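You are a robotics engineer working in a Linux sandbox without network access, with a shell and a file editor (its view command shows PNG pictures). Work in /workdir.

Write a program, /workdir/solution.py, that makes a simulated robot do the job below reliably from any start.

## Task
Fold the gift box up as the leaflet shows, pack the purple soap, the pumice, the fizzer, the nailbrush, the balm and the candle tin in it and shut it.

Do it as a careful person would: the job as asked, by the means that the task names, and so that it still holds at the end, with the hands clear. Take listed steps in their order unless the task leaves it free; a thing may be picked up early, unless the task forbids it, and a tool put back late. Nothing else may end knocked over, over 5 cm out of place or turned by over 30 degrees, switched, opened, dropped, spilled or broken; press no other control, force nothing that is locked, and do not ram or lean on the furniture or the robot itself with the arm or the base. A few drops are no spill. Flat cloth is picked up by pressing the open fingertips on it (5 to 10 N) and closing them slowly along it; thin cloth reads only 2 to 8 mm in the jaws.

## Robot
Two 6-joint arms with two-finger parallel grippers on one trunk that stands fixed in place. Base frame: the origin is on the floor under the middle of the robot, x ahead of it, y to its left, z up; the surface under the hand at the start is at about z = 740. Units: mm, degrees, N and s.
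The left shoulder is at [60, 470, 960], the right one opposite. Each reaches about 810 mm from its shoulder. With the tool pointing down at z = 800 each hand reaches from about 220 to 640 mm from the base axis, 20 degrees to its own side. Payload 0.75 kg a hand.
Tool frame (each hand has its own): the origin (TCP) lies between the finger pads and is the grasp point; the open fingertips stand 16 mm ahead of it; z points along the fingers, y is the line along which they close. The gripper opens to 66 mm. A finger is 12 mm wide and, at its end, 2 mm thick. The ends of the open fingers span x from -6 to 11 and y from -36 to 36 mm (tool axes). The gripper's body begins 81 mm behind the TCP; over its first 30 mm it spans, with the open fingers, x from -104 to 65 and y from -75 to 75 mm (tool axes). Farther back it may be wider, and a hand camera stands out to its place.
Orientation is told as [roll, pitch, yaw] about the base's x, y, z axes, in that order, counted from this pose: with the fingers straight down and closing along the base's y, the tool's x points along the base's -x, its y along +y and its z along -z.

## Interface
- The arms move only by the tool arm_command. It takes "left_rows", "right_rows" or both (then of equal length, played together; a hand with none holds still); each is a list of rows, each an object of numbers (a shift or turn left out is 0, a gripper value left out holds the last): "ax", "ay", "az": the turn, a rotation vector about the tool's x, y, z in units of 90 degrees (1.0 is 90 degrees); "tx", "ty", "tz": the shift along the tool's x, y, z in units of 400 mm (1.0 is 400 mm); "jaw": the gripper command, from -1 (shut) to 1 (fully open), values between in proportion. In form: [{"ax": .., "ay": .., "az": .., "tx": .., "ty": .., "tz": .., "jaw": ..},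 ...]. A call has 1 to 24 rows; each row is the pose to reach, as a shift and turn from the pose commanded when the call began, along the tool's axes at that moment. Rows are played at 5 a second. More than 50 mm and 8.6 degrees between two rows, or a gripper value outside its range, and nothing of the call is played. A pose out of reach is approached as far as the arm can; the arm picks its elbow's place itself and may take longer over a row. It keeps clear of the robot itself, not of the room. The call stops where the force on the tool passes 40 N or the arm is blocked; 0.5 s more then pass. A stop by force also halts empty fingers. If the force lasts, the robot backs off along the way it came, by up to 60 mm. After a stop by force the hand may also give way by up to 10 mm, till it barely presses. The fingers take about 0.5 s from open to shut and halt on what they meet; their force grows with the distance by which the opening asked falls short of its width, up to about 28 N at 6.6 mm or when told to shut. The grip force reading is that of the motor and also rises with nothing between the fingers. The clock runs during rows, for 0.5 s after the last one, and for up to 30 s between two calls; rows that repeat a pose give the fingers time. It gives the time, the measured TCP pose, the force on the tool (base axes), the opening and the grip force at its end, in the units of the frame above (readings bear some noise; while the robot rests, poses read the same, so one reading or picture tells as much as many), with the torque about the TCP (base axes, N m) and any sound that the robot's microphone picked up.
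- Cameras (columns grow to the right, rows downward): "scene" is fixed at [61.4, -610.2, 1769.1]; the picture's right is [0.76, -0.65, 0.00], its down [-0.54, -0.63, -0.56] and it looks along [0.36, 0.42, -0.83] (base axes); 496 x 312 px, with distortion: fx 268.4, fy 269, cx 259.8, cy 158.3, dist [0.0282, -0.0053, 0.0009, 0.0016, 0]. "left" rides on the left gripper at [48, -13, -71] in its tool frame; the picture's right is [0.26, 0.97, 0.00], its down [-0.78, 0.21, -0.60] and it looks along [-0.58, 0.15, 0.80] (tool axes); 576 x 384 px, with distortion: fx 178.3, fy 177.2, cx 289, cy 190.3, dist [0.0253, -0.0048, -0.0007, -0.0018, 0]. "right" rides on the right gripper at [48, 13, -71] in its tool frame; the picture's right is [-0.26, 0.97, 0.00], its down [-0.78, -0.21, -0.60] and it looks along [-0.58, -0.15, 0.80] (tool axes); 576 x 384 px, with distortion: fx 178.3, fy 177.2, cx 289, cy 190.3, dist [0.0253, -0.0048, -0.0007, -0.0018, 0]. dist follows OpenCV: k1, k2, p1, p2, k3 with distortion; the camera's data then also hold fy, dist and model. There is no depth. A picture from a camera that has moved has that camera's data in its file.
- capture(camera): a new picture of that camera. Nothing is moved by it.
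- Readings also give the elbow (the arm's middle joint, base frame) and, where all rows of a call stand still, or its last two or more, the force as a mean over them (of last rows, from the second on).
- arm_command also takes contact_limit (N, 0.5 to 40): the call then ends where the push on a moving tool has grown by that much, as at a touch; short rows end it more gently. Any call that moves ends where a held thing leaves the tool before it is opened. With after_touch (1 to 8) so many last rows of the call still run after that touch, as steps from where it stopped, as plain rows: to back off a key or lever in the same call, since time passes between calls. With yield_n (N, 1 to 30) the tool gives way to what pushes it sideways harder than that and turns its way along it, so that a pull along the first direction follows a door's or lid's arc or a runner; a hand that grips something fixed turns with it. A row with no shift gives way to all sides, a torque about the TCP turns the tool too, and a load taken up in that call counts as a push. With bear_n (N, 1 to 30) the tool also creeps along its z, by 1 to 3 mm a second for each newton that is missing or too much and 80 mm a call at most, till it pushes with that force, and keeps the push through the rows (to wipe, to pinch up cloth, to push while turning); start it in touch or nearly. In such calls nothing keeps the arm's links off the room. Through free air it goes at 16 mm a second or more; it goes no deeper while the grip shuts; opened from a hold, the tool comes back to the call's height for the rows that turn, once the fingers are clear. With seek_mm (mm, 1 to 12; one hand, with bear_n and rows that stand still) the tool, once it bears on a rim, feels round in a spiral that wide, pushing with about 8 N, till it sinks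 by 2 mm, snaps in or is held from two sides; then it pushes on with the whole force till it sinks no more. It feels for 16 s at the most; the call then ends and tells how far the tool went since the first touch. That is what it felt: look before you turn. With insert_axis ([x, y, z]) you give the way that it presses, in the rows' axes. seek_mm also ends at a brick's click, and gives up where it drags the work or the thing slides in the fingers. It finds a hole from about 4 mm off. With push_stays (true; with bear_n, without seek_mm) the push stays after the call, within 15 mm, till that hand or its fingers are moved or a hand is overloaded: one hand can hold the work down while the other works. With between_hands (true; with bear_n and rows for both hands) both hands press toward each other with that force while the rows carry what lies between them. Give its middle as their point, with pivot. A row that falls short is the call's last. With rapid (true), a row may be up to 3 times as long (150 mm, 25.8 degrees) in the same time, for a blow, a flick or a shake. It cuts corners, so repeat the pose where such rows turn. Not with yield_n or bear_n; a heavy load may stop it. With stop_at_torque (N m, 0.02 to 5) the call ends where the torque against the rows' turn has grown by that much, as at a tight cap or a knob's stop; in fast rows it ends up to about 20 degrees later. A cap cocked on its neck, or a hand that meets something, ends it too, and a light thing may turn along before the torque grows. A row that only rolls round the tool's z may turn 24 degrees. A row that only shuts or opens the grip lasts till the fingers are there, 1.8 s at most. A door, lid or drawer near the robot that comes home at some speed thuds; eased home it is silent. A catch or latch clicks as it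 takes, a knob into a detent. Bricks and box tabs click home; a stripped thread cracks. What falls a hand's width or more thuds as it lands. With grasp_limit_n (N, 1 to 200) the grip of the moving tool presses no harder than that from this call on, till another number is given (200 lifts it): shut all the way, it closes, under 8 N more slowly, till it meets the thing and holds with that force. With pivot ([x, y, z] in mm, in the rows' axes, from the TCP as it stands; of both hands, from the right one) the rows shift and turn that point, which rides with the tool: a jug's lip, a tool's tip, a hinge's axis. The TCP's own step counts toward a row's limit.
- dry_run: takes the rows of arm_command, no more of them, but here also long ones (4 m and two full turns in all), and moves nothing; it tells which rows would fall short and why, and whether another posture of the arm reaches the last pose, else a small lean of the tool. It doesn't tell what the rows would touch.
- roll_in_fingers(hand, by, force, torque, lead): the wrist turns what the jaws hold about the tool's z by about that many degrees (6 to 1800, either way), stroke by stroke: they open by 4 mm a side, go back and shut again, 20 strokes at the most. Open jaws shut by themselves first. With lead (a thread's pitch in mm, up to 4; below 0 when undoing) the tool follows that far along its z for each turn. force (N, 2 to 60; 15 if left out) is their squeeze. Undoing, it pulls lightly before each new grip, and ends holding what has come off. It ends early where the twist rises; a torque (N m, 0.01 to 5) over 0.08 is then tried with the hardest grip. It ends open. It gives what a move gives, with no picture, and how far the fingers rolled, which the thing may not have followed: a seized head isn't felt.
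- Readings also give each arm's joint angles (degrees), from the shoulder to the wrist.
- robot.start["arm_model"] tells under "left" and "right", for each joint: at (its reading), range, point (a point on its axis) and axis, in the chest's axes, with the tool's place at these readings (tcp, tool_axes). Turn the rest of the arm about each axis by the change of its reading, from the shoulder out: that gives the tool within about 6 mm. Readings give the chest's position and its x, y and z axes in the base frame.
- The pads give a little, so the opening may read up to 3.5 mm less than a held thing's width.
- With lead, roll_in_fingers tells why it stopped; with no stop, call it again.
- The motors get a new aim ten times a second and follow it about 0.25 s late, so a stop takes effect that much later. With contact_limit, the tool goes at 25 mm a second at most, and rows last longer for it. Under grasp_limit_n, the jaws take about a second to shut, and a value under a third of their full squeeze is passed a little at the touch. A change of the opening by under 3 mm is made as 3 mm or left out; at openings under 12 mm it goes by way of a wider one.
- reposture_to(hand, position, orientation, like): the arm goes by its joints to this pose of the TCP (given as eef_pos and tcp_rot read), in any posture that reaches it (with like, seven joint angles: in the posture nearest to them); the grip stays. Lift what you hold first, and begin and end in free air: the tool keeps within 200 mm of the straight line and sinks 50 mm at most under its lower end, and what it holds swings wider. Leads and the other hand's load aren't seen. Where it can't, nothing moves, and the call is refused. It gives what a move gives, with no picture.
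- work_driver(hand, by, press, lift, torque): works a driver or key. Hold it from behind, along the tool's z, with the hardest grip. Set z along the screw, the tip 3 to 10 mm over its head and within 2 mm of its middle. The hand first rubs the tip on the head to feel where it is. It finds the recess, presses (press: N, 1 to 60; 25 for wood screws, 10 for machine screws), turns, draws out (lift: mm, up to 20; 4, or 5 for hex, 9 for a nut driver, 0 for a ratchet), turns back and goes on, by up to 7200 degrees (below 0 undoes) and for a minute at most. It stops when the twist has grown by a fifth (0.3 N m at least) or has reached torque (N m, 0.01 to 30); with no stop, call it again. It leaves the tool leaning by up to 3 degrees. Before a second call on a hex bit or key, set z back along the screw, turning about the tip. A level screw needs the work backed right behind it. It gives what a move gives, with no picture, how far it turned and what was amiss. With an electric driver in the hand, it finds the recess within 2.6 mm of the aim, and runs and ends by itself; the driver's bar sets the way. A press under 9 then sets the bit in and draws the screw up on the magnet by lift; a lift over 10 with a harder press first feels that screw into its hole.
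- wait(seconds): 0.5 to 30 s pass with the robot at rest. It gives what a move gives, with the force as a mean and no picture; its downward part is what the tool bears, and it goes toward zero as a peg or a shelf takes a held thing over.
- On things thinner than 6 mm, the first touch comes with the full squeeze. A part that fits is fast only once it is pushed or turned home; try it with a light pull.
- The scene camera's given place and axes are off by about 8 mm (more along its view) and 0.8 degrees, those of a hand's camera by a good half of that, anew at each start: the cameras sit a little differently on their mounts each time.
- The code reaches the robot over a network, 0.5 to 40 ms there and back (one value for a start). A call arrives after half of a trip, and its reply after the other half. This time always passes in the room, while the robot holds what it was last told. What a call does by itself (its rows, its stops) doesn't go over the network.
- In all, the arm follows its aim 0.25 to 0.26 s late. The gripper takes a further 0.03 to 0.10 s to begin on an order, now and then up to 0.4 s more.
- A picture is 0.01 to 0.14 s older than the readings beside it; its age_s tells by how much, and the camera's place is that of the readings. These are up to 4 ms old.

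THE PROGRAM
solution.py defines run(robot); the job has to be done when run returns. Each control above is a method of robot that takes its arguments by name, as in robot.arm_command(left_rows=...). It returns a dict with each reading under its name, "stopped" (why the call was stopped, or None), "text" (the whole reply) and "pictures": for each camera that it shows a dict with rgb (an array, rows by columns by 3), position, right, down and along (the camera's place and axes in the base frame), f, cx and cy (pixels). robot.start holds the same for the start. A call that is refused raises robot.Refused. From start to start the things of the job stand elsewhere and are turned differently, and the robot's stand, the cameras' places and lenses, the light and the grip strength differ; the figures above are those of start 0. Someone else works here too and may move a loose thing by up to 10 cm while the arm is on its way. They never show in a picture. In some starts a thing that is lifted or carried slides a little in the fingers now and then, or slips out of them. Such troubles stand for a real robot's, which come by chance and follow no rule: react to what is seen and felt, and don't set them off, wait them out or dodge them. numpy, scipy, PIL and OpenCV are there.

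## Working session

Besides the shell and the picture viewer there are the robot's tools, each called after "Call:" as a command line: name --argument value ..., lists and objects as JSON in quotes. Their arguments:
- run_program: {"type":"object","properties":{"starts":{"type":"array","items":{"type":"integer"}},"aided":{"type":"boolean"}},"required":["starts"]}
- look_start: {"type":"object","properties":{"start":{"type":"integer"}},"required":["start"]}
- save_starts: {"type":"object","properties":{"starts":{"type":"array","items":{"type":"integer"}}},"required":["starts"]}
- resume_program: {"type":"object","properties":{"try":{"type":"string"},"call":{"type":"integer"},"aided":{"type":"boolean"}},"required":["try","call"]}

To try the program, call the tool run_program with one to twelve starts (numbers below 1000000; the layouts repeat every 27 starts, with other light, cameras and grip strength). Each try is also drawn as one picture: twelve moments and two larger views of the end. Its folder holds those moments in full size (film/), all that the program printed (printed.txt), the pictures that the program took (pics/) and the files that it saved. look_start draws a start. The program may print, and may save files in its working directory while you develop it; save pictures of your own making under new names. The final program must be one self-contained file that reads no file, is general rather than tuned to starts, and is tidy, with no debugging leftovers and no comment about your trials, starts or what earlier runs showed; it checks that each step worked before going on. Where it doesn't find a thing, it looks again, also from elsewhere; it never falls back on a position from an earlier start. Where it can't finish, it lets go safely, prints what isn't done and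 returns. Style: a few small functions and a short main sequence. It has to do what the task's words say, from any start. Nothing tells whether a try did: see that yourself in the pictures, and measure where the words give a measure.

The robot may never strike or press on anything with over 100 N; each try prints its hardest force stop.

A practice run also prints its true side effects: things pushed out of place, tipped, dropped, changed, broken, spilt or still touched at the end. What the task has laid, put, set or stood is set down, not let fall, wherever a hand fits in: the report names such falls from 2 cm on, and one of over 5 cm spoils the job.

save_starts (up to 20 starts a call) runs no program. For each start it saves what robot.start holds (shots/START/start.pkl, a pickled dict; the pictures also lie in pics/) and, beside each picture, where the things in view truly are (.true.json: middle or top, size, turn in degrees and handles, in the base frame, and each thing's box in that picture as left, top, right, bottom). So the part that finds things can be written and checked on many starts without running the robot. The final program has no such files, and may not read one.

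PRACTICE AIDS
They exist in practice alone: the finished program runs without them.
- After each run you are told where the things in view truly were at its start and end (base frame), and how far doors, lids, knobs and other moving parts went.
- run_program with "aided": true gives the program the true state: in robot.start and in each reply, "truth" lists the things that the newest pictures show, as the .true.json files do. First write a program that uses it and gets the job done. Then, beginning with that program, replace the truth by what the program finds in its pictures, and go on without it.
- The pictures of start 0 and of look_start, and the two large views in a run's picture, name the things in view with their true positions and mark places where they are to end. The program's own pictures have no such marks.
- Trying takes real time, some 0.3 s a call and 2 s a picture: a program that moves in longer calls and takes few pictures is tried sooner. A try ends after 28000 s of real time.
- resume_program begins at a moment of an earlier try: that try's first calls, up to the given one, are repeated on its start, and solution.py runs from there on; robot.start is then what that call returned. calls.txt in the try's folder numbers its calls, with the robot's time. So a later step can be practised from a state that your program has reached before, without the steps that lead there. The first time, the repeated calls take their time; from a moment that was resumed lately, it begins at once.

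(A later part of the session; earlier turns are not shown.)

```bash
cd /workdir; cat src/a_geometry.py src/b_arm.py src/c_box.py
```

```text
import itertools
import re
from collections import namedtuple

import cv2
import numpy as np
from scipy.spatial import ConvexHull, cKDTree
from scipy.spatial.transform import Rotation

# ---------------------------------------------------------------- geometry

TABLE = 740.0
DOWN = np.diag([-1.0, 1.0, -1.0])
ZERO = np.zeros(3)


def rx(a):
    c, s = np.cos(np.radians(a)), np.sin(np.radians(a))
    return np.array([[1, 0, 0], [0, c, -s], [0, s, c]])


def ry(a):
    c, s = np.cos(np.radians(a)), np.sin(np.radians(a))
    return np.array([[c, 0, s], [0, 1, 0], [-s, 0, c]])


def rz(a):
    c, s = np.cos(np.radians(a)), np.sin(np.radians(a))
    return np.array([[c, -s, 0], [s, c, 0], [0, 0, 1]])


def pose(R=np.eye(3), p=ZERO):
    T = np.eye(4)
    T[:3, :3], T[:3, 3] = R, p
    return T


def on_table(x, y, yaw):
    return pose(rz(yaw), (x, y, TABLE))


def inv(T):
    return pose(T[:3, :3].T, -T[:3, :3].T @ T[:3, 3])


def tf(T, points):
    return np.asarray(points, float) @ T[:3, :3].T + T[:3, 3]


def twist(x):
    return pose(Rotation.from_rotvec(x[3:6], degrees=True).as_matrix(), x[:3])


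def untwist(T):
    return np.r_[T[:3, 3], Rotation.from_matrix(T[:3, :3]).as_rotvec(degrees=True)]


def between(A, B, f):
    return pose((A @ twist(untwist(inv(A) @ B) * f))[:3, :3], A[:3, 3] + (B[:3, 3] - A[:3, 3]) * f)


def raised(T, height):
    return pose(p=(0, 0, height)) @ T


def heading(v):
    return np.degrees(np.arctan2(v[1], v[0]))


def wrapped(angle, period=360):
    return (angle + period / 2) % period - period / 2


def unit(v):
    return v / (np.linalg.norm(v, axis=-1, keepdims=True) + 1e-9)


def down(force):
    return np.array([0, 0, -float(force)])

# ---------------------------------------------------------------- the arms

SIGN = {"left": -1, "right": 1}
OTHER = {"left": "right", "right": "left"}
UPPER_ARM, FOREARM, HAND = np.array([59.55, 0, 300]), 300.0, 199.75
LOW, HIGH = np.array([-173, -102, 22, -173, -103, -173]), np.array([173, 69, 176, 173, 124, 173])
STIFFNESS = np.array([1.1, 4.2, 4.3, 1.0, 3.5, 0.6])        # N m a degree
SAG = np.array([0, 0.14, 0.11, 0.3, 0.3, 0])                # degrees a N m of weight
PLAY = np.array([0.1, 0.05, 0.2, 0.18, 0.22, 0.12])         # degrees lost to friction
PLAY_LOADED = np.array([0, 0.09, 0.06, 0, 0, 0])            # more of it for each N m
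FLEX = np.array([0, 0, 0.3, -0.3, -0.2, 0])                 # degrees a N m that the motors do not see
PARKED = np.array([12, -14, 108])                           # shoulder and elbow, out of the way
OPEN = 66.0


def shoulder(side):
    return np.array([60, -470.0 * SIGN[side], 960])


def chain(side, q):
    """The tool's pose, and a point on each joint's axis with that axis."""
    s, root = SIGN[side], shoulder(side)
    R1 = rz(s * q[0])
    elbow = root + R1 @ ry(q[1]) @ UPPER_ARM
    R3 = R1 @ ry(q[1] + q[2])
    wrist = elbow + R3[:, 2] * FOREARM
    R4 = R3 @ rz(s * q[3])
    R6 = R4 @ ry(q[4]) @ rz(s * q[5])
    axes = [[0, 0, s], R1[:, 1], R1[:, 1], s * R3[:, 2], R4[:, 1], s * R6[:, 2]]
    return pose(R6, wrist + R6[:, 2] * HAND), np.array([root, root, elbow, wrist, wrist, wrist]), np.array(axes)


def fk(side, q):
    return chain(side, q)[0]


def ik(side, T):
    """Joint angles with the elbow up; an arm that is too short comes out stretched."""
    s, w = SIGN[side], T[:3, 3] - T[:3, 2] * HAND - shoulder(side)
    upper, kink = np.linalg.norm(UPPER_ARM), heading(UPPER_ARM[[2, 0]])
    d = min(np.linalg.norm(w), upper + FOREARM - 1e-6)
    rise = np.degrees(np.arccos((upper ** 2 + d ** 2 - FOREARM ** 2) / (2 * upper * d)))
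    q1 = heading([w[2], np.hypot(w[0], w[1])]) - rise - kink
    q2 = 180 + kink - np.degrees(np.arccos((upper ** 2 + FOREARM ** 2 - d ** 2) / (2 * upper * FOREARM)))
    M = (rz(heading(w)) @ ry(q1 + q2)).T @ T[:3, :3]
    q4 = np.degrees(np.arccos(np.clip(M[2, 2], -1, 1)))
    return np.array([s * heading(w), q1, q2, s * heading(M[:2, 2]), q4, s * heading([-M[2, 0], M[2, 1]])])


def gravity(side, q):
    """The torque of the arm's own weight in each joint."""
    T, points, axes = chain(side, q)
    masses = [(2, 0.8, (points[1] + 2 * points[2]) / 3), (3, 0.75, (points[2] + points[3]) / 2),
              (6, 1.0, points[3] + 95 * T[:3, 2] - 15 * T[:3, 0])]
    torque = np.zeros(6)
    for n, mass, centre in masses:
        d = centre - points[:n]
        torque[:n] += mass * 9.81e-3 * (axes[:n, 1] * d[:, 0] - axes[:n, 0] * d[:, 1])
    return torque


def fingertip(finger=0, width=0.0):
    """The end of the +y or -y finger, or the point between the two, in the tool's frame."""
    return np.array([3.4, finger * (width / 2 + 0.5), 16])


def tool_at(point, R, tip=fingertip()):
    return pose(R, np.asarray(point, float) - R @ tip)


def solid(*corners):
    grids = [np.linspace(a, b, int((b - a) / 14) + 2) for a, b in zip(corners[::2], corners[1::2])]
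    return np.array(list(itertools.product(*grids)))


GRIPPER_BODY = np.concatenate([solid(-22, 22, -75, 75, -94, -74), solid(-33, 33, -75, 75, -99, -94),
                               solid(-113, -38, -23, 23, -128, -100), solid(22, 64, -25, 25, -92, -66),
                               solid(-32, 32, -30, 30, -225, -130)[::2]])
FINGER = np.concatenate([solid(-2, 8, 0, 2, 14, 16), solid(-14, 18, 3, 13, -12, -11), solid(-26, 27, 6, 25, -60, -38)])


def hand_points(width):
    finger = FINGER + [0, width / 2, 0]
    return np.concatenate([GRIPPER_BODY, finger, finger * [1, -1, 1]])


class Trouble(Exception):
    """A step could not be carried through."""


class NoRoom(Trouble):
    """No hand can do a step where its object now lies."""


class Arm:
    """One soft arm: what it reads, what it was told, and how that differs from where it is."""

    def __init__(self, side):
        self.side = side
        self.offset, self.flex, self.mount = np.zeros(6), FLEX, np.eye(4)
        self.way = np.zeros(6)
        self.jaw, self.load = OPEN, np.zeros((0, 3))

    def resting(self):
        """The command that holds the arm where it is: about what the robot puts in force at a stop."""
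        return fk(self.side, self.q - SAG * gravity(self.side, self.q))

    def rebase(self):
        self.told, self.adrift = self.resting(), True
        self.aim, self.bias, self.way = self.q, np.zeros(6), np.zeros(6)

    def true_pose(self, q):
        return fk(self.side, q + self.offset + self.flex * gravity(self.side, q))

    def now(self):
        return self.true_pose(self.q)

    def goal(self):
        return self.true_pose(self.aim)

    def lag(self):
        """How far the hand stays above its goal: a few mm mean that it rests on something."""
        return (self.now() - self.goal())[2, 3]

    def joints_for(self, T):
        q = ik(self.side, T)
        return q - self.offset - self.flex * gravity(self.side, q)

    def reaches(self, T):
        q = self.joints_for(T)
        return (q > LOW).all() and (q < HIGH).all()

    def solve(self, T):
        if not self.reaches(T):
            raise NoRoom("out of the %s arm's reach" % self.side)
        return self.joints_for(T)

    def compliance(self, q, tip):
        """How far each joint gives for a force that the tip exerts."""
        T, points, axes = chain(self.side, q)
        return np.cross(axes, (tf(T, tip) - points) / 1e3) / STIFFNESS[:, None]

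    def pressing(self, T, force):
        """Where the hand would go, were nothing there, when told to press at this pose."""
        q = ik(self.side, T)
        return fk(self.side, q + self.compliance(q, fingertip()) @ force)

    def line(self, stations, step=12, tip=fingertip()):
        """Rows (joint angles and their lead) along straight lines through poses or (pose, force) pairs."""
        A, lead, rows = self.goal(), self.bias, []
        for station in stations:
            B, force = station if isinstance(station, tuple) else (station, ZERO)
            new_lead = self.compliance(self.solve(B), tip) @ force
            d = untwist(inv(A) @ B)
            n = int(max(np.linalg.norm(d[:3]) / step, np.linalg.norm(d[3:]) / 4, abs(new_lead - lead).max() / 1.2)) + 1
            rows += [np.r_[self.solve(between(A, B, k / n)), lead + (new_lead - lead) * k / n] for k in range(1, n + 1)]
            A, lead = B, new_lead
        return rows

    def swing(self, postures):
        """Rows that lead by the joints through these postures."""
        rows = []
        for a, b in zip([self.aim] + postures, postures):
            qs = np.linspace(a, b, 40)
            poses = [fk(self.side, q) for q in qs]
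            steps = np.array([untwist(inv(A) @ B) for A, B in zip(poses, poses[1:])])
            pace = np.maximum(np.linalg.norm(steps[:, :3], axis=1) / 42, np.linalg.norm(steps[:, 3:], axis=1) / 7.4)
            time = np.r_[0, np.cumsum(pace + 1e-9)]
            for t in np.linspace(0, time[-1], int(time[-1] + 0.99) + 1)[1:]:
                rows.append(np.r_[a + (b - a) * np.interp(t, time, np.linspace(0, 1, 40)), np.zeros(6)])
        return rows

    def command(self):
        weight = gravity(self.side, self.aim)
        return fk(self.side, self.aim + self.bias - SAG * weight + self.way * (PLAY + PLAY_LOADED * abs(weight)))

    def commands(self, rows):
        """The poses to order so that the arm, sagging and sticking as it does, follows the rows."""
        poses, pace = [], 0
        for row in rows:
            change = np.where(abs(row[:6] - self.aim) > 0.01, row[:6] - self.aim, row[6:] - self.bias)
            way = np.where(abs(change) > 0.01, np.sign(change), self.way)
            turning = (way != self.way)[1:3]
            poses += poses[-1:] * 2 * int((turning & (pace > 0.3)).any())
            self.way, pace = way, abs(change[1:3])
            if turning.any():
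                poses.append(self.command())
            self.aim, self.bias = row[:6], row[6:]
            poses.append(self.command())
        return poses or [self.told]


def camera_pose(shot):
    return pose(np.array([shot["right"], shot["down"], shot["along"]]).T, shot["position"])


class Rig:
    """The two arms."""

    def __init__(self, robot):
        self.robot = robot
        self.arms = {side: Arm(side) for side in SIGN}
        self.table, self.ceiling, self.clicks = None, 110, 0
        self.read(robot.start)
        for side, arm in self.arms.items():
            arm.rebase()
            arm.seat = inv(arm.measured) @ camera_pose(robot.start["pictures"][side])

    def read(self, reply):
        for side, arm in self.arms.items():
            R = Rotation.from_euler("xyz", reply[side + "_tcp_rot"], degrees=True).as_matrix() @ DOWN
            arm.measured = pose(R, reply[side + "_eef_pos"])
            q = np.delete(reply[side + "_joint angles"], 2)
            arm.q = q + np.clip(ik(side, arm.measured) - q, -0.2, 0.2)
            arm.width, arm.squeeze = reply[side + "_width"], reply[side + "_finger_force"]
        self.clicks += sum(heard.count("click") for heard in re.findall("heard:.*", reply.get("text", "")))
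        self.reply = reply

    def anchor(self):
        """Rows count from the commanded pose, which no reading tells: so name it outright, in free air."""
        for side, arm in self.arms.items():
            if arm.adrift:
                arm.told, arm.adrift = arm.command(), False
                turn = Rotation.from_matrix(arm.told[:3, :3] @ DOWN).as_euler("xyz", degrees=True)
                self.read(self.robot.reposture_to(hand=side, position=arm.told[:3, 3].tolist(), orientation=turn.tolist(),
                                                  like=np.insert(arm.aim, 2, 0).tolist()))

    def move(self, jaw=None, limit=None, **paths):
        """Play the rows of one arm or of both together; a list of jaw widths is spread over the rows."""
        orders = {side: self.arms[side].commands(rows) for side, rows in paths.items()}
        first, count = 0, max(map(len, orders.values()))
        while first < count:
            call = {"grasp_limit_n": limit} if limit else {}
            for side, poses in orders.items():
                arm, rows = self.arms[side], []
                widths = np.atleast_1d((jaw or {}).get(side, arm.jaw))
                for k in range(first, min(first + 24, count)):
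                    T = poses[min(k, len(poses) - 1)]
                    step = untwist(inv(arm.told) @ T) / np.repeat([400, 90], 3)
                    arm.jaw = float(np.interp(k + 1, np.linspace(0, count, len(widths)), widths))
                    rows.append(dict(zip(("tx", "ty", "tz", "ax", "ay", "az"), step.tolist()), jaw=arm.jaw / 33 - 1))
                arm.told, call[side + "_rows"] = T, rows
            self.read(self.robot.arm_command(**call))
            stop = self.reply["stopped"] or ("a move fell short" if "short" in self.reply["text"] else "")
            slip = re.search(r"row (\d+).*held thing left", stop)
            if stop and not slip:
                for arm in self.arms.values():
                    arm.rebase()
                raise Trouble(stop)
            first += int(slip[1]) if slip else 24
            for side, arm in self.arms.items() if slip else ():
                note("slip", side)
                arm.told, arm.adrift, count = arm.resting(), True, max(count, first + 1)
                orders.setdefault(side, [arm.command()])

    def follow(self, side, stations, step=12, tip=fingertip(), jaw=None, limit=None):
        self.move(jaw=None if jaw is None else {side: jaw}, limit=limit,
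                  **{side: self.arms[side].line(stations, step, tip)})

    def land(self, side, T, tip, press, jaw=None):
        """Come down on the card and press; gives how much higher than thought it lies."""
        self.follow(side, [raised(T, 10), T, (T, down(10))], 12, tip, jaw, limit=200)
        level = np.clip(tf(self.arms[side].now(), tip)[2] - tf(T, tip)[2], -6, 6)
        self.follow(side, [(raised(T, level), down(press)) if press else raised(T, level + 1)], 12, tip)
        return level

    def put_down(self, side):
        """Lower what the hand carries till it rests on something, and let go of it."""
        arm = self.arms[side]
        height, T, arm.load = tf(arm.goal(), arm.load)[:, 2].min() - TABLE, arm.goal(), arm.load[:0]
        for left in np.r_[np.arange(height - 12, 6, -9), 3, -4]:
            self.follow(side, [raised(T, left - height)], 6)
            if arm.lag() > 4:
                break
        note("set", side, left, "short %.1f w %.1f" % (arm.lag(), arm.width))
        rest = raised(arm.goal(), max(0, arm.lag() - 1))
        self.follow(side, [rest] * 4, jaw=[min(OPEN, arm.width + 9)])
        self.follow(side, [raised(rest, 25)], 8)

    def wait(self, seconds):
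        self.read(self.robot.wait(seconds=seconds))

    def rise(self, jaw=None):
        """Lift the hands that are low straight up, side by side, till the fingertips are over the box."""
        lifts = {side: TABLE + self.ceiling - tf(arm.goal(), fingertip())[2] for side, arm in self.arms.items()}
        paths = {}
        for side, arm in self.arms.items():
            T = arm.goal()
            fit = [h for h in np.linspace(0, max(lifts.values()), 6) if arm.reaches(raised(T, h))]
            if lifts[side] > 5 and fit:
                paths[side] = arm.line([raised(T, min(10, max(fit))), raised(T, max(fit))], 35)
        if paths:
            self.move(jaw=jaw, **paths)

    def free(self):
        """After a mishap: put down what is carried, open up, and back each low hand out, the way it points or otherwise."""
        for side, arm in sorted(self.arms.items(), key=lambda item: -item[1].width):
            ways = [lambda T: T @ pose(p=(0, 0, -60)), lambda T: raised(T, 60), lambda T: pose(p=(-20, -50 * SIGN[side], 30)) @ T]
            for way in ways if arm.goal()[2, 3] < TABLE + self.ceiling + 30 or len(arm.load) else []:
                try:
                    if len(arm.load):
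                        self.put_down(side)
                    else:
                        self.follow(side, [raised(arm.goal(), 3)] * 4, jaw=[OPEN if arm.width > 1 else 0])
                    self.follow(side, [way(arm.goal())], 15)
                    break
                except Trouble as trouble:
                    note("free", side, trouble)

    def is_clear(self, paths):
        """Whether two hands can follow these rows without coming lower or nearer to anything than they must."""
        swept = []
        for side, rows in paths.items():
            arm = self.arms[side]
            points = np.array([tf(arm.true_pose(row[:6]), hand_points(OPEN)[::2]) for row in [arm.aim, *rows]])
            room = np.minimum(points[..., 2].min(1) - TABLE - self.ceiling, self.gap(points).min(1) - 40)
            if room.min() < min(0, room[0], room[-1]) - 6:
                return False
            swept.append(points.reshape(-1, 3))
        return np.isinf(cKDTree(swept[0]).query(swept[1], distance_upper_bound=60)[0]).all()

    def gap(self, points):
        return self.table.gap(points) if self.table else np.full(points.shape[:-1], 100)

    def travel(self, jaw=None, **goals):
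        """Bring hands to poses in free air, if need be by way of their own sides; a hand with no goal is parked."""
        self.rise()
        self.anchor()
        ends = {side: arm.solve(goals[side]) if side in goals else np.r_[PARKED, arm.aim[3:]] for side, arm in self.arms.items()}
        if not self.is_clear({side: arm.swing([ends[side]]) for side, arm in self.arms.items()}):
            self.move(**{side: arm.swing([np.r_[PARKED, arm.aim[3:]], np.r_[PARKED, ends[side][3:]]])
                         for side, arm in self.arms.items()})
        self.move(jaw=jaw, limit=200, **{side: arm.swing([ends[side]]) for side, arm in self.arms.items()})


# ---------------------------------------------------------------- choosing postures


def natural_turns(side, point, tilts=(0, 12, 24, 36)):
    """Ways to point the fingers at a spot from above, each with what it costs."""
    az = heading(np.asarray(point) - shoulder(side))
    return [(rz(az + swing) @ ry(-tilt) @ DOWN @ rz(roll), 0.2 * tilt) for tilt in tilts
            for swing in ((-30, 0, 30, 60 * SIGN[side]) if tilt else (0,)) for roll in range(-165, 180, 30)]


def straddling(az, lean=0, tilt=0, flip=1):
    """Fingers down and closing along that heading; the hand leans that way, and the `flip` finger is behind."""
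    return rz(az + 90) @ rx(lean) @ ry(-tilt) @ DOWN @ rz(0 if flip > 0 else 180)


def slack(rig, side, poses, width, floor):
    """About how many mm are left, on a way through poses, to the joints' ends, the robot's body, the leaflet and a floor."""
    arm, room, last = rig.arms[side], 30, None
    for T in poses:
        room = min(room, 603 - np.linalg.norm(T[:3, 3] - T[:3, 2] * HAND - shoulder(side)))
        if room < 0:
            break
        q, hand = ik(side, T) - arm.offset, tf(T, hand_points(width))
        body = hand[:len(GRIPPER_BODY)]
        room = min(room, 3 * (HIGH - 1 - q).min(), 3 * (q - LOW - 1)[[3, 5]].min(), 2 * (q[4] - 10),
                   np.maximum(hand[:, 0] - 178, hand[:, 2] - 835).min(), body[:, 2].min() - TABLE - floor,
                   rig.gap(body).min() - 10, 30 if last is None else 170 - abs(q - last).max())
        last = q
    return room


def ranked(rig, side, options):
    """The options (poses, cost, jaw width, floor, result) that the hand can take, the roomiest first."""
    rated = [(slack(rig, side, poses, width, floor), cost, poses, width, result) for poses, cost, width, floor, result in options]
    return sorted((r for r in rated if r[0] > 3), key=lambda r: r[1] - r[0])


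def choose(rig, options):
    """The hand and the result of the roomiest option; `options` lists them for a hand."""
    best = [(r[0] - r[1], side, r[4]) for side in SIGN for r in ranked(rig, side, options(side))[:1]]
    if not best:
        raise NoRoom("no hand gets there")
    note("score", [(round(b[0]), b[1]) for b in best])
    return max(best, key=lambda b: b[0])[1:]


def choose_pair(rig, work, hold):
    """The working hand and the results of one option for each hand that keep well apart."""
    best = (-np.inf, -1)
    for side in SIGN:
        lists = [[(room, cost, np.concatenate([tf(T, hand_points(width)) for T in poses]), result)
                  for room, cost, poses, width, result in ranked(rig, hand, options(hand))]
                 for hand, options in ((side, work), (OTHER[side], hold))]
        for start in lists[0][:12:3] if lists[1] else []:
            picks = [start, None]
            for k in (1, 0, 1):
                room, cost, points, _ = picks[1 - k]
                tree = cKDTree(points)
                gaps = [tree.query(r[2], distance_upper_bound=52)[0].min() - 22 for r in lists[k]]
                scores = [min(gap, room, r[0]) + 0.3 * (min(gap, 30) + room + r[0]) - cost - r[1] - 99 * (gap < 0)
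                          for gap, r in zip(gaps, lists[k])]
                picks[k] = lists[k][int(np.argmax(scores))]
            best = max(best, (max(scores), gaps[int(np.argmax(scores))], side, picks), key=lambda b: b[0])
    if best[1] < 0:
        raise NoRoom("the two hands find no room")
    note("%s gap %.0f room %.0f %.0f" % (best[2], best[1], best[3][0][0], best[3][1][0]))
    return best[2], best[3][0][3], best[3][1][3]

# ---------------------------------------------------------------- the box

# Box frame: x across the blank, y toward the lid, z up; the origin is under the middle of the floor.
# A panel has a parent, the middle of its crease, the heading away from that crease, and its outline when flat.
CARD = 3.0


def both_halves(half):
    return half + [(-x, y) for x, y in half[::-1]]


PANELS = {
    "floor": (None, (0, 0), 0, both_halves([(86.5, -91.5), (86.5, 91.5)])),
    "front": ("floor", (0, -91.5), -90, both_halves([(89, -142.5), (86.5, -91.5)])),
    "rim": ("front", (0, -142.5), -90, both_halves([(84.6, -149.4), (84.6, -142.5)])),
    "inner": ("rim", (0, -149.4), -90, both_halves(
        [(31, -199.3), (32, -202.3), (65, -202.3), (66, -199.3), (83, -199.3), (84.6, -149.4)])),
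    "back": ("floor", (0, 91.5), 90, both_halves([(86.5, 91.5), (88, 142.5)])),
    "lid": ("back", (0, 142.5), 90, both_halves([(82, 142.5), (82, 315.6)])),
    "flap": ("lid", (0, 315.6), 90, both_halves([(77, 315.6), (66, 358)])),
}
for mark, s in (("+", 1), ("-", -1)):
    WING = [(82, 148.5), (100, 155.5), (110, 167), (118, 180), (124.5, 195), (124.5, 293), (82, 310)]
    EAR = [(90, 88.3), (135.7, 88.3), (135.7, 128), (127, 146.3), (90, 146.3)]
    PANELS["side" + mark] = ("floor", (86.5 * s, 0), 90 - 90 * s,
                             [(x * s, y) for x, y in [(86.5, -88.3), (137.7, -88.3), (137.7, 88.3), (86.5, 88.3)]])
    PANELS["wing" + mark] = ("lid", (82 * s, 245), 90 - 90 * s, [(x * s, y) for x, y in WING])
    PANELS["back ear" + mark] = ("side" + mark, (113 * s, 88.3), 90, [(x * s, y) for x, y in EAR])
    PANELS["front ear" + mark] = ("side" + mark, (113 * s, -88.3), -90, [(x * s, -y) for x, y in EAR])


def flat_crease(name):
    """A frame on the crease of the flat blank, with x away from the crease."""
    return pose(rz(PANELS[name][2]), (*PANELS[name][1], CARD / 2))


def reach_of(name):
    """How far the middle of a panel's edge is from its crease."""
    return tf(inv(flat_crease(name)), [(x, y, 0) for x, y in PANELS[name][3]])[:, 0].max() - 3 * (name == "inner")


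class Box:
    """Where the box lies and how far each crease is bent."""

    def __init__(self, place):
        self.place = place
        self.angle = dict.fromkeys(PANELS, 0.0)

    def altered(self, angles=(), place=None):
        other = Box(self.place if place is None else place)
        other.angle = {**self.angle, **dict(angles)}
        return other

    def panel(self, name):
        """Carries a point of the flat blank to where it is now."""
        if name == "floor":
            return self.place
        return self.crease(name) @ pose(ry(-self.angle[name])) @ inv(flat_crease(name))

    def crease(self, name):
        return self.panel(PANELS[name][0]) @ flat_crease(name)

    def corners(self):
        return [tf(self.panel(name), [(x, y, CARD / 2) for x, y in PANELS[name][3]]) for name in PANELS]

    def point(self, x, y, z):
        return tf(self.place, (x, y, z))

    def yaw(self):
        return heading(self.place[:3, 0])
```

```bash
cd /workdir; cat src/d_sight.py src/e_look.py
```

```text
# ---------------------------------------------------------------- seeing

NAMES = list(PANELS)
HULLS = [ConvexHull(PANELS[name][3]).equations for name in NAMES]
HULLS = np.array([np.resize(hull, (max(map(len, HULLS)), 3)) for hull in HULLS])
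FINGER_CORNERS = np.array([(8.4, 0.7, 16.2), (17.4, 21.6, -29.7), (-1.7, 0.3, 15.7), (-24.7, 6.5, -48.8)])
FINGER_HULL = np.array([*FINGER_CORNERS, (18, 5, -35), (22, 26, -35), (24, 27, -43), (18, 34, -56),
                        (18, 36, -70), (18, 5, -70), (-25, 6, -75)])


def lineage(name):
    return [name] + lineage(PANELS[name][0]) if name else []


def outline_points():
    """Points along the panels' outlines: the panel, the place, the way out of it, and whether the card is cut there."""
    rows = []
    for index, name in enumerate(NAMES):
        corners = np.array(PANELS[name][3], float)
        for a, b in zip(corners, np.roll(corners, 1, 0)):
            length, out = np.linalg.norm(b - a), unit(b - a)[::-1] * [1, -1]
            out *= np.sign(out @ (a - corners.mean(0)))
            for point in a + np.outer(np.arange(3, length - 2, 5), unit(b - a)):
                joined = (HULLS @ [*(point + out), 1] < 0).all(1)
                rows.append([index, *point, 0, *out, 0, not np.delete(joined, index).any()])
    rows = np.array(rows)
    return rows[:, 0].astype(int), rows[:, 1:4], rows[:, 4:7], rows[:, 7] > 0


OUTLINE = outline_points()
CARRIES = np.array([[hinge in lineage(name) for hinge in NAMES[1:]] for name in NAMES])


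def crossings(frames, eye, points):
    """How far from the eye toward each point the first card lies, as a share of the way; infinite if there is none."""
    start = np.einsum("nji,nj->ni", frames[:, :3, :3], eye - frames[:, :3, 3])[:, None]
    ways = (points - eye) @ frames[:, :3, :3]
    share = (CARD / 2 - start[..., 2]) / (ways[..., 2] + 1e-9)
    spots = start + share[..., None] * ways
    spots[..., 2] = 1
    return np.where((spots @ HULLS.transpose(0, 2, 1) < 0).all(2) & (share > 0), share, np.inf).min(0)


def sample(image, pixels):
    maps = np.float32(pixels).reshape(len(pixels), -1, 2)
    return cv2.remap(image, maps, None, cv2.INTER_LINEAR, borderMode=cv2.BORDER_REPLICATE).reshape(*pixels.shape[:-1], *image.shape[2:])


def hue_of(rgb):
    return np.log((rgb[..., ::2] + 4) / (rgb[..., 1:2] + 4))


class Picture:
    """A hand camera's picture, with the joint angles that belong to it."""

    def __init__(self, rig, side):
        self.shot = rig.robot.capture(camera=side)["pictures"][side]
        self.arm = arm = rig.arms[side]
        self.q, self.width = ik(side, camera_pose(self.shot) @ inv(arm.seat)), arm.width
        self.rgb = cv2.GaussianBlur(np.float32(self.shot["rgb"]), (0, 0), 0.7)
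        red, green, blue = cv2.split(self.rgb)
        self.pink = np.clip((red + blue - 2 * green) / (green + 60), -0.05, 0.5)
        self.linear_pink = (red + blue - 2 * green) / 200
        self.dark = -np.minimum(red, 130) / 200
        self.clear = np.pad(np.ones(np.subtract(red.shape, 6), np.float32), 3)
        for points in (*self.fingers(FINGER_HULL), tf(arm.now(), arm.load)):
            self.blank_out(points, 9)
        other = rig.arms[OTHER[side]]
        hand, elbow = tf(other.now(), hand_points(other.width)), chain(other.side, other.q)[1][2]
        forearm = np.concatenate([end + solid(-30, 30, -30, 30, -30, 30) for end in (elbow, tf(other.now(), (0, 0, -HAND)))])
        for points in (*np.split(hand, [len(GRIPPER_BODY), len(GRIPPER_BODY) + len(FINGER)]), forearm):
            self.blank_out(points, 13)

    def camera(self):
        return self.arm.true_pose(self.q) @ self.arm.mount @ self.arm.seat

    def fingers(self, points):
        return [tf(self.arm.true_pose(self.q), (points + [0, self.width / 2, 0]) * [1, s, 1]) for s in (1, -1)]

    def project(self, points):
        """Pixels; whatever is far outside the view or behind it comes to lie just outside the picture."""
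        local, shot = tf(inv(self.camera()), points), self.shot
        x, y = np.moveaxis(local[..., :2], -1, 0) / np.maximum(local[..., 2], np.hypot(local[..., 0], local[..., 1]) / 2.4)
        (k1, k2, p1, p2, _), r = shot["dist"], x * x + y * y
        gain = 1 + k1 * r + k2 * r * r
        return np.stack([shot["cx"] + shot["f"] * (x * gain + 2 * p1 * x * y + p2 * (r + 2 * x * x)),
                         shot["cy"] + shot["fy"] * (y * gain + 2 * p2 * x * y + p1 * (r + 2 * y * y))], -1)

    def blank_out(self, points, margin):
        ahead = points[tf(inv(self.camera()), points)[:, 2] > 5]
        if len(ahead) > 2:
            hull = cv2.convexHull(np.int32(self.project(ahead)))
            cv2.fillConvexPoly(self.clear, hull, 0)
            cv2.polylines(self.clear, [hull], True, 0, margin)

    def plan(self, image, grid):
        """An image's values at points of the room, and whether they show."""
        pixels = self.project(grid)
        return sample(image, pixels), sample(self.clear, pixels)

    def likeness(self, hue, tolerance):
        """1 where the picture is not dark and has this hue; hues count from that of the card."""
        rgb = cv2.GaussianBlur(self.rgb, (0, 0), 0.8)
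        away = np.linalg.norm(hue_of(rgb) - self.arm.card_hue - hue, axis=2)
        return np.float32(np.clip((tolerance - away) / 0.04 + 0.5, 0, 1) * (rgb.max(2) > 55))

    def box_edges(self, box):
        """Where pink should end: points, the way along the edge, a step off the pink, weights, and the panels."""
        index, flat, out, cut = OUTLINE
        frames, eye = np.array([box.panel(name) for name in NAMES]), self.camera()[:3, 3]
        R = frames[index, :3, :3]
        middle, out = np.einsum("nij,nj->ni", R, flat + [0, 0, CARD / 2]) + frames[index, :3, 3], np.einsum("nij,nj->ni", R, out)
        keep = (sample(self.clear, self.project(middle)) > 0.9) & (middle[:, 0] > 200)
        index, cut, middle, out, normal = index[keep], cut[keep], middle[keep], out[keep], R[keep, :, 2]
        sight, tangent = unit(eye - middle), np.cross(normal, out)
        facing, banded = (sight * normal).sum(1), (sight * out).sum(1)
        face = normal * np.sign(facing)[:, None] * CARD / 2
        off = unit(np.cross(tangent, sight))
        off *= np.sign((off * out).sum(1))[:, None]
        distance = np.linalg.norm(eye - middle, axis=1)
        probes = np.concatenate([middle + face, middle - face, middle + 0.7 * off, middle + 5 * off])
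        near, far, beside, behind = np.split(crossings(frames, eye, probes), 4)
        seen, alone = near > 1 - 2 / distance, np.isinf(beside) & np.isinf(behind)
        band = cut & seen & ~alone & (behind > 1 + 6 / distance) & (banded * CARD * self.shot["f"] > 1.2 * distance)
        first, second = seen & (abs(facing) > 0.15) & (alone | band), band & (far > 1 - 6 / distance)
        weight = np.where(cut, 1, 0.4) * np.clip(self.shot["f"] / distance * np.sqrt(1 - (sight * tangent).sum(1) ** 2), 0, 1)
        return [np.concatenate([a[first], b[second]]) for a, b in (
            (middle + face, middle - face), (tangent, tangent), (off, -off), (weight, weight), (index, index))]

    def finger_edges(self):
        """Where the dark fingers should end, in the same form."""
        rows = []
        for a, b, c, d in self.fingers(FINGER_CORNERS):
            for start, end, inside, count in ((a, b, d, 12), (c, d, b, 14), (a, c, d, 3)):
                tangent = unit(end - start)
                off = start - inside - tangent * (tangent @ (start - inside))
                rows += [(start + (end - start) * f, tangent, unit(off), 1, -1) for f in np.linspace(0.15, 0.75, count)]
        return [np.array(column) for column in zip(*rows)]


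def step_in(image, pixels, normals, reach):
    """How far along each normal the picture drops most steeply, and by how much."""
    steps = np.arange(-reach - 1.5, reach + 1.6, 0.5)
    profile = sample(image, pixels[:, None] + normals[:, None] * steps[:, None])
    drop, steps = profile[:, :-4] - profile[:, 4:], steps[2:-2]
    best = (drop * (1 - 0.4 * (steps / reach) ** 2))[:, 1:-1].argmax(1) + 1
    a, b, c = (drop[np.arange(len(best)), best + k] for k in (-1, 0, 1))
    return steps[best] + np.clip(0.25 * (a - c) / np.minimum(a - 2 * b + c, -1e-6), -0.5, 0.5), b


class Belief:
    """A Kalman filter over all that pictures tell: each arm's errors, the box's place and its creases.

    An arm has 24 numbers: joint offsets, their change with weight, their scatter from posture to posture, the camera's seat.
    """

    ARM, PLACE, ANGLES = {"left": 0, "right": 24}, 48, 51
    ARM_DOUBT = np.array([1.5, 1, 1, 2.5, 1.5, 2.5, 0.01, 0.1, 0.2, 0.4, 0.5, 0.01,
                          0.12, 0.1, 0.15, 0.3, 0.25, 0.3, 4, 3, 4.5, 0.45, 0.45, 0.45])

    def __init__(self, rig, box):
        self.rig, self.box = rig, box
        self.x = np.zeros(self.ANGLES + len(NAMES) - 1)
        self.cover = np.diag(np.r_[self.ARM_DOUBT, self.ARM_DOUBT, 25, 25, 5, np.full(len(NAMES) - 1, 0.1)] ** 2)
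        self.random = np.random.default_rng(0)

    def apply(self, x):
        self.x = x
        for side, arm in self.rig.arms.items():
            offset, flex, scatter, mount = x[self.ARM[side]:][:24].reshape(4, 6)
            arm.offset, arm.flex = offset + scatter, FLEX + flex
            arm.mount = twist(np.r_[mount[:3] + arm.seat[:3, 3], mount[3:]]) @ pose(p=-arm.seat[:3, 3])
        self.box.place = on_table(*x[self.PLACE:self.ANGLES])
        self.box.angle.update(zip(NAMES[1:], x[self.ANGLES:]))

    def loosen(self, drift, creases):
        """Take over what the box is now thought to be like, with fresh doubt about its place and about these creases."""
        self.x[self.PLACE:] = [*self.box.place[:2, 3], self.box.yaw(), *(self.box.angle[name] for name in NAMES[1:])]
        angles = [creases.get(name, 0.4 * (abs(self.box.angle[name]) > 5)) for name in NAMES[1:]]
        self.cover = self.cover + np.diag(np.r_[np.zeros(self.PLACE), drift, drift, 0.3 * drift, angles] ** 2)

    def renew_scatter(self, side):
        scatter = self.ARM[side] + np.arange(12, 18)
        self.x[scatter] = self.cover[scatter] = self.cover[:, scatter] = 0
        self.cover[scatter, scatter] = self.ARM_DOUBT[12:18] ** 2

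    def is_sure(self, creases):
        doubt = np.sqrt(np.diag(self.cover))
        return doubt[self.PLACE:self.ANGLES].max() < 5 and all(doubt[self.ANGLES + NAMES.index(name) - 1] < 2 for name in creases)

    def linearise(self, picture, points, tangent, off, weight, panel):
        """The edges' pixels and normals, and how the pixels move with each number of the state."""
        def turn(point, axis):
            return np.radians(np.concatenate([np.cross(point, axis), axis], -1))

        arm, eye, screws = picture.arm, picture.camera()[:3, 3], np.zeros((len(self.x), 6))
        tool, pivots, axes = chain(arm.side, picture.q + arm.offset)
        joints, first, tool_axes = turn(pivots, axes), self.ARM[arm.side], tool[:3, :3].T
        screws[first:first + 24] = -np.concatenate([joints, joints * gravity(arm.side, picture.q)[:, None], joints,
                                                    np.c_[tool_axes, np.zeros((3, 3))], turn(eye, tool_axes)])
        creases = np.array([self.box.crease(name) for name in NAMES[1:]])
        screws[self.PLACE:] = [*np.eye(6)[:2], turn(self.box.place[:3, 3], [0, 0, 1]), *turn(creases[:, :3, 3], -creases[:, :3, 1])]
        moves = np.c_[np.ones((len(points), self.ANGLES)), CARRIES[panel]]
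        moves[panel < 0] = np.isin(np.arange(len(self.x)), first + np.arange(18, 24))
        pixels, *shifted = picture.project(points + np.r_[[ZERO], 0.1 * np.eye(3)][:, None])
        slope = np.moveaxis(shifted - pixels, 0, 2) * 10
        normals = unit(np.einsum("nij,nj->ni", slope, tangent))[:, ::-1] * [1, -1]
        normals *= np.sign(np.einsum("ni,nij,nj->n", normals, slope, off))[:, None]
        return pixels, normals, np.concatenate([slope, np.cross(points[:, None], slope)], 2) @ screws.T * moves[:, None]

    def scatter(self, picture, image, edges):
        """Try many states out of what is thought possible, ever closer round the best, and go to the best of all."""
        pixels, normals, slope = self.linearise(picture, *edges)
        root, best = np.linalg.cholesky(self.cover), np.zeros((1, len(self.x)))
        for spread, gap in ((1.3, 14), (0.5, 8), (0.25, 4), (0.1, 2)):
            tried = np.r_[best, np.resize(best, (600, len(self.x))) + spread * self.random.normal(size=(600, len(self.x))) @ root.T]
            moved = pixels + (tried @ slope.reshape(-1, len(self.x)).T).reshape(len(tried), -1, 2)
            contrast = np.clip(sample(image, moved - gap * normals) - sample(image, moved + gap * normals), -0.25, 0.25)
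            best = tried[np.argsort(-contrast @ edges[3])[:12]]
        self.apply(self.x + best[0])

    def settle(self, picture, images, find_edges, prior):
        """Draw the model's edges onto those in the picture; gives the length found and missed, and the new precision."""
        base = np.linalg.inv(self.cover)
        for reach in (9, 5, 3, 3):
            edges = find_edges()
            if len(edges[0]) < 8:
                return 0, 1, base
            pixels, normals, slope = self.linearise(picture, *edges)
            shift, drop = step_in(images[reach < 4], pixels, normals, reach)
            J, change = np.einsum("ni,nik->nk", normals, slope), np.zeros(len(self.x))
            for scale in (0.8, 0.5, 0.35):
                miss = shift - J @ change
                weight = edges[3] * (drop > 0.07) / (1 + (miss / (scale * reach)) ** 2) ** 2 / (1 + reach / 6) ** 2
                precision = base + J.T @ (J * weight[:, None])
                change = np.linalg.solve(precision, J.T @ (weight * shift) - base @ (self.x - prior))
            self.apply(self.x + change)
        near = np.clip(1.6 * picture.shot["f"] / np.linalg.norm(edges[0] - picture.camera()[:3, 3], axis=1), 1.2, 3)
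        shown = [(drop > 0.07) & (abs(shift - J @ change) < near) for shift, drop in (step_in(image, pixels, normals, 3) for image in images)]
        found = edges[3] @ np.any(shown, 0)
        return found, edges[3].sum() - found, precision

    def fit(self, picture, guesses=({},), fingers=False):
        """Take a picture in, starting from each of some guesses at the creases; tells whether the box showed as modelled."""
        images = [picture.dark] * 2 if fingers else [picture.pink, picture.linear_pink]
        find_edges = picture.finger_edges if fingers else lambda: picture.box_edges(self.box)
        self.renew_scatter(picture.arm.side)
        prior, results = self.x, []
        for guess in guesses:
            start = prior.copy()
            start[self.ANGLES:] = [guess.get(name, angle) for name, angle in zip(NAMES[1:], prior[self.ANGLES:])]
            for search in (False, True):
                self.apply(start)
                edges = find_edges()
                if search and len(edges[0]) > 8:
                    self.scatter(picture, images[0], edges)
                found, missed, precision = self.settle(picture, images, find_edges, start)
                surprise = (self.x - start) @ np.linalg.solve(self.cover, self.x - start)
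                results.append((found - missed - surprise / 2, found, missed, self.x, precision))
                if missed < 0.1 * found:
                    break
        _, found, missed, x, precision = max(results, key=lambda r: r[0])
        self.last = [(round(r[0]), round(r[1]), round(r[2])) for r in results]
        good, self.baffled = found > max(15, 2 * missed), missed > max(30, found)
        self.apply(x if good else prior)
        if good:
            self.cover = np.linalg.inv((precision + precision.T) / 2)
        return good


def block(length, width, middle=0):
    return np.array([(middle + x * length / 2, y * width / 2, 0) for x, y in ((1, 1), (1, -1), (-1, -1), (-1, 1))])


def disc(width):
    return np.array([rz(a)[:, 0] * width / 2 for a in range(0, 360, 15)])


# A thing to pack: its outline and height; the patches that have about its hue, and how far down its sides that goes.
Item = namedtuple("Item", "outline height patches hue tolerance depth")
ITEMS = {
    "pumice": Item(block(66, 42), 21, [block(65, 41)], (-0.27, -0.10), 0.11, 15),
    "purple soap": Item(block(62, 44), 20, [block(17, 44, -22.5), block(17, 44, 22.5)], (-0.08, 0.32), 0.21, 13),
    "balm": Item(disc(40), 19, [disc(40)], (-0.27, -0.10), 0.11, 3),
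    "nailbrush": Item(block(72, 30), 23, [block(66, 26)], (-0.22, -0.28), 0.11, 7),
    "candle tin": Item(disc(50), 19, [disc(49)], (-0.15, -0.59), 0.13, 3),
    "fizzer": Item(disc(44), 19, [disc(45)], (-0.57, 0.15), 0.19, 13),
}
WOOD = (0.01, -0.34)


def is_round(name):
    return len(ITEMS[name].outline) > 4


def grid(low, high, cell, height=0):
    axes = np.arange(low[0], high[0], float(cell)), np.arange(low[1], high[1], float(cell)), [TABLE + height]
    return np.stack(np.meshgrid(*axes, indexing="ij"), -1)[:, :, 0]


def stencil(shapes, cell, reach):
    """Convex shapes drawn round the middle of a square of a plan's cells."""
    half = int(reach / cell)
    image = np.zeros((2 * half + 1, 2 * half + 1), np.float32)
    for points in shapes:
        cv2.fillConvexPoly(image, cv2.convexHull(np.int32(16 * (half + points[:, 1::-1] / cell))), 1, shift=4)
    return image


def best_match(plan, points, stencils):
    """The best score of the stencils, given by their turn, anywhere on a plan, and that place."""
    best = []
    for yaw, image in stencils.items():
        fits = cv2.filter2D(np.float32(plan), -1, image, borderType=cv2.BORDER_CONSTANT)
        best.append((fits.max(), on_table(*points[np.unravel_index(fits.argmax(), fits.shape)][:2], yaw)))
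    return max(best, key=lambda b: b[0])


def find_box(pictures, box):
    """The place of the box, folded as it is, on a plan of all the pink seen."""
    points, plan = grid((-100, -700), (1000, 700), 5), 0
    for picture in pictures:
        pink, clear = picture.plan(picture.pink, points)
        plan = plan + clear * np.clip((pink - np.percentile(pink[clear > 0.9], 10) - 0.2) * 10, -1, 1)
    shapes = box.altered(place=np.eye(4)).corners()
    return best_match(np.clip(plan, -1, 1), points, {
        yaw: stencil([shape @ rz(-yaw) for shape in shapes], 5, 400) for yaw in range(0, 360, 4)})[1]


def find_item(picture, name, table):
    """How well a thing shows in a picture, up to 1, and its place."""
    item, eye = ITEMS[name], picture.camera()[:3, 3]
    image, yaws, slant = picture.likeness(item.hue, item.tolerance), range(0, 180, 15), ZERO
    points = grid((190, -620), (830, 620), 4, item.height)
    for cell in (4, 1):
        stencils = {}
        for yaw in [0] if is_round(name) else yaws:
            tops = [patch @ rz(-yaw) for patch in item.patches]
            inside = stencil([np.r_[top, top + item.depth * slant] for top in tops], cell, 64)
            ring = cv2.dilate(inside, np.ones((3, 3)), iterations=int(8 / cell)) - inside
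            stencils[yaw] = inside / inside.sum() - 1.6 * ring / ring.sum()
        like, clear = picture.plan(image, points)
        clear *= (np.linalg.norm(points - eye, axis=2) < 1.7 * (eye - points)[..., 2]) & (table.gap(points) > 0)
        score, place = best_match(like * clear + 0.3 * (1 - clear), points, stencils)
        centre, yaw = place[:3, 3] + [0, 0, item.height], heading(place[:3, 0])
        points, yaws = grid(centre - 70, centre + 70, 1, item.height), yaw + np.arange(-21, 22, 3)
        slant = (eye - centre) / (eye - centre)[2]
    return score, place


class Table:
    """A map of where the table is bare, and of how far each spot is from the leaflet: the large thing behind the box."""

    CELL, CORNER = 8, (150, -620)

    def __init__(self, pictures, box):
        points, bare, seen = grid(self.CORNER, (850, 620), self.CELL), 0, 0
        for picture in pictures:
            wood, clear = picture.plan(picture.likeness(WOOD, 0.15), points)
            bare, seen = bare + wood * clear, seen + clear
        self.bare = np.float32(bare > 0.3 * seen)
        covered = np.uint8((self.bare == 0) & (points[..., 0] > 540) & (abs(points[..., 1]) < 480))
        for shape in box.corners():
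            cv2.fillConvexPoly(covered, np.int32(self.cells(shape) + 0.5), 0)
        leaflet = cv2.morphologyEx(covered, cv2.MORPH_OPEN, np.ones((13, 13)))
        self.gaps = np.minimum(cv2.distanceTransform(1 - leaflet, cv2.DIST_L2, 5) * self.CELL, 120)

    def cells(self, points):
        return (points[..., :2] - self.CORNER)[..., ::-1] / self.CELL

    def is_bare(self, point):
        return sample(self.bare, self.cells(point[None]))[0] > 0.5

    def gap(self, points):
        """How near points come to the leaflet, which leans back."""
        return sample(self.gaps, self.cells(points - (points[..., 2:] - TABLE) * [0.3, 0, 0]))

# ---------------------------------------------------------------- looking

# A view: the spot looked at (its y toward the hand's own side), the hand's tilt, swing and roll, and its distance.
WIDE_VIEWS = [((400, 250), 0, 0, 55, 230), ((260, 400), 0, 0, 0, 230), ((450, 420), 0, 0, -5, 230),
              ((620, 300), 25, 0, 10, 245), ((350, 520), 0, 0, 120, 230), ((620, 200), 25, 0, 165, 230)]
LOW_VIEWS = [((300, 130), 0, 0, -35, 150), ((400, 70), 25, -20, 60, 230), ((420, 170), 25, 50, 10, 170), ((400, 170), 10, 0, 130, 170)]


def viewing(side, spot, tilt, swing, roll, distance):
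    s = -SIGN[side]
    point = np.array([spot[0], spot[1] * s, TABLE])
    R = rz(heading(point - shoulder(side)) + swing * s) @ ry(-tilt) @ DOWN @ rz(roll * s)
    return pose(R, point - distance * R[:, 2])


class Job:
    """The robot, and all that it knows of the box and the things."""

    def __init__(self, robot):
        self.rig, self.box = Rig(robot), Box(on_table(0, 0, 0))
        self.belief = Belief(self.rig, self.box)
        self.items, self.halves, self.creases, self.guesses, self.wary = {}, {}, [], [{}], True

    def pictures(self, views):
        """Take both hands from view to view, for as long as pictures are wanted."""
        for view in views:
            self.rig.travel(jaw=dict.fromkeys(SIGN, OPEN), **{side: viewing(side, *view) for side in SIGN})
            self.rig.wait(0.5)
            for side in SIGN:
                yield Picture(self.rig, side)

    def look_about(self, views):
        """Pictures from where the hands have worked, then from these views and, if the box is low, from above it."""
        low = LOW_VIEWS if self.rig.ceiling < 130 else []
        yield from [Picture(self.rig, side) for side, arm in self.rig.arms.items() if abs(arm.aim[:3] - PARKED).max() > 1]
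        yield from self.pictures(low[:1] + views + low[1:])

    def survey(self):
        """Learn how the cameras sit from the hands' own fingers; then find the box, the leaflet and the things."""
        for picture in self.pictures(WIDE_VIEWS[2:0:-1]):
            self.belief.fit(picture, fingers=True)
        pictures = list(self.pictures(WIDE_VIEWS[1:] + WIDE_VIEWS[:1] + LOW_VIEWS))
        if not self.locate_box(pictures[::-1]):
            raise Trouble("the box is not to be seen")
        card = tf(self.box.place, solid(-75, 75, -180, 340, CARD, CARD))
        for arm in self.rig.arms.values():
            plans = [picture.plan(picture.rgb, card) for picture in pictures if picture.arm is arm]
            arm.card_hue = np.median(np.concatenate([hue_of(rgb[clear > 0.9]) for rgb, clear in plans]), 0)
        self.rig.table = Table(pictures, self.box)
        for name in ITEMS:
            self.spot(name, pictures)

    def locate_box(self, pictures):
        self.box.place = find_box(pictures, self.box)
        self.belief.loosen(25, {})
        return sum(self.belief.fit(picture, self.guesses) for picture in pictures) > 1

    def expect(self, creases, *outcomes):
        """Note which creases the next moves work on, and how they may come out besides as they are."""
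        self.creases, self.guesses = creases, [{}] + [dict(zip(creases, angles)) for angles in outcomes]

    def know(self, angles):
        """Note creases whose angles are known from what the fingers felt."""
        self.box.angle.update(angles)
        self.expect([])

    def check(self, side):
        """Look once more from close by; a box that is not where it was calls for a new plan."""
        self.belief.loosen(4, dict.fromkeys(self.creases[:1], 2))
        self.belief.fit(Picture(self.rig, side))
        if self.belief.baffled and self.wary:
            self.wary = False
            raise Trouble("the box does not lie as it did")

    def review(self):
        """Look at the box after work on it until all is sure: from where the hands are, then from elsewhere."""
        self.rig.rise()
        self.belief.loosen(14, {**{name: 2 for name in NAMES if abs(self.box.angle[name]) > 5}, **dict.fromkeys(self.creases, 9)})
        pictures, seen = [], False
        for picture in self.look_about(WIDE_VIEWS[:2]):
            pictures.append(picture)
            seen |= self.belief.fit(picture, self.guesses)
            if seen and self.belief.is_sure(self.creases[:1]):
                break
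        if not (seen or self.locate_box(pictures[::-1])):
            raise Trouble("the box is not to be seen")
        self.rig.ceiling = max(110, max(corners[:, 2].max() for corners in self.box.corners()) - TABLE + 40)
        self.expect([])

    def spot(self, name, pictures, least=0.55):
        """Note where a thing shows best, looking no further once it shows clearly; tells whether it shows."""
        others, best = [place[:2, 3] for other, place in self.items.items() if other != name], least
        for picture in pictures:
            score, place = find_item(picture, name, self.rig.table)
            note("spot", name, score, place)
            if score > best and all(np.linalg.norm(place[:2, 3] - other) > 20 for other in others):
                best, self.items[name] = score, place
            if best > 0.76:
                break
        return best > least

    def seek(self, name):
        self.rig.rise()
        if not self.spot(name, self.look_about(WIDE_VIEWS[1:] + WIDE_VIEWS[:1])):
            raise Trouble("the %s is not to be seen" % name)
```

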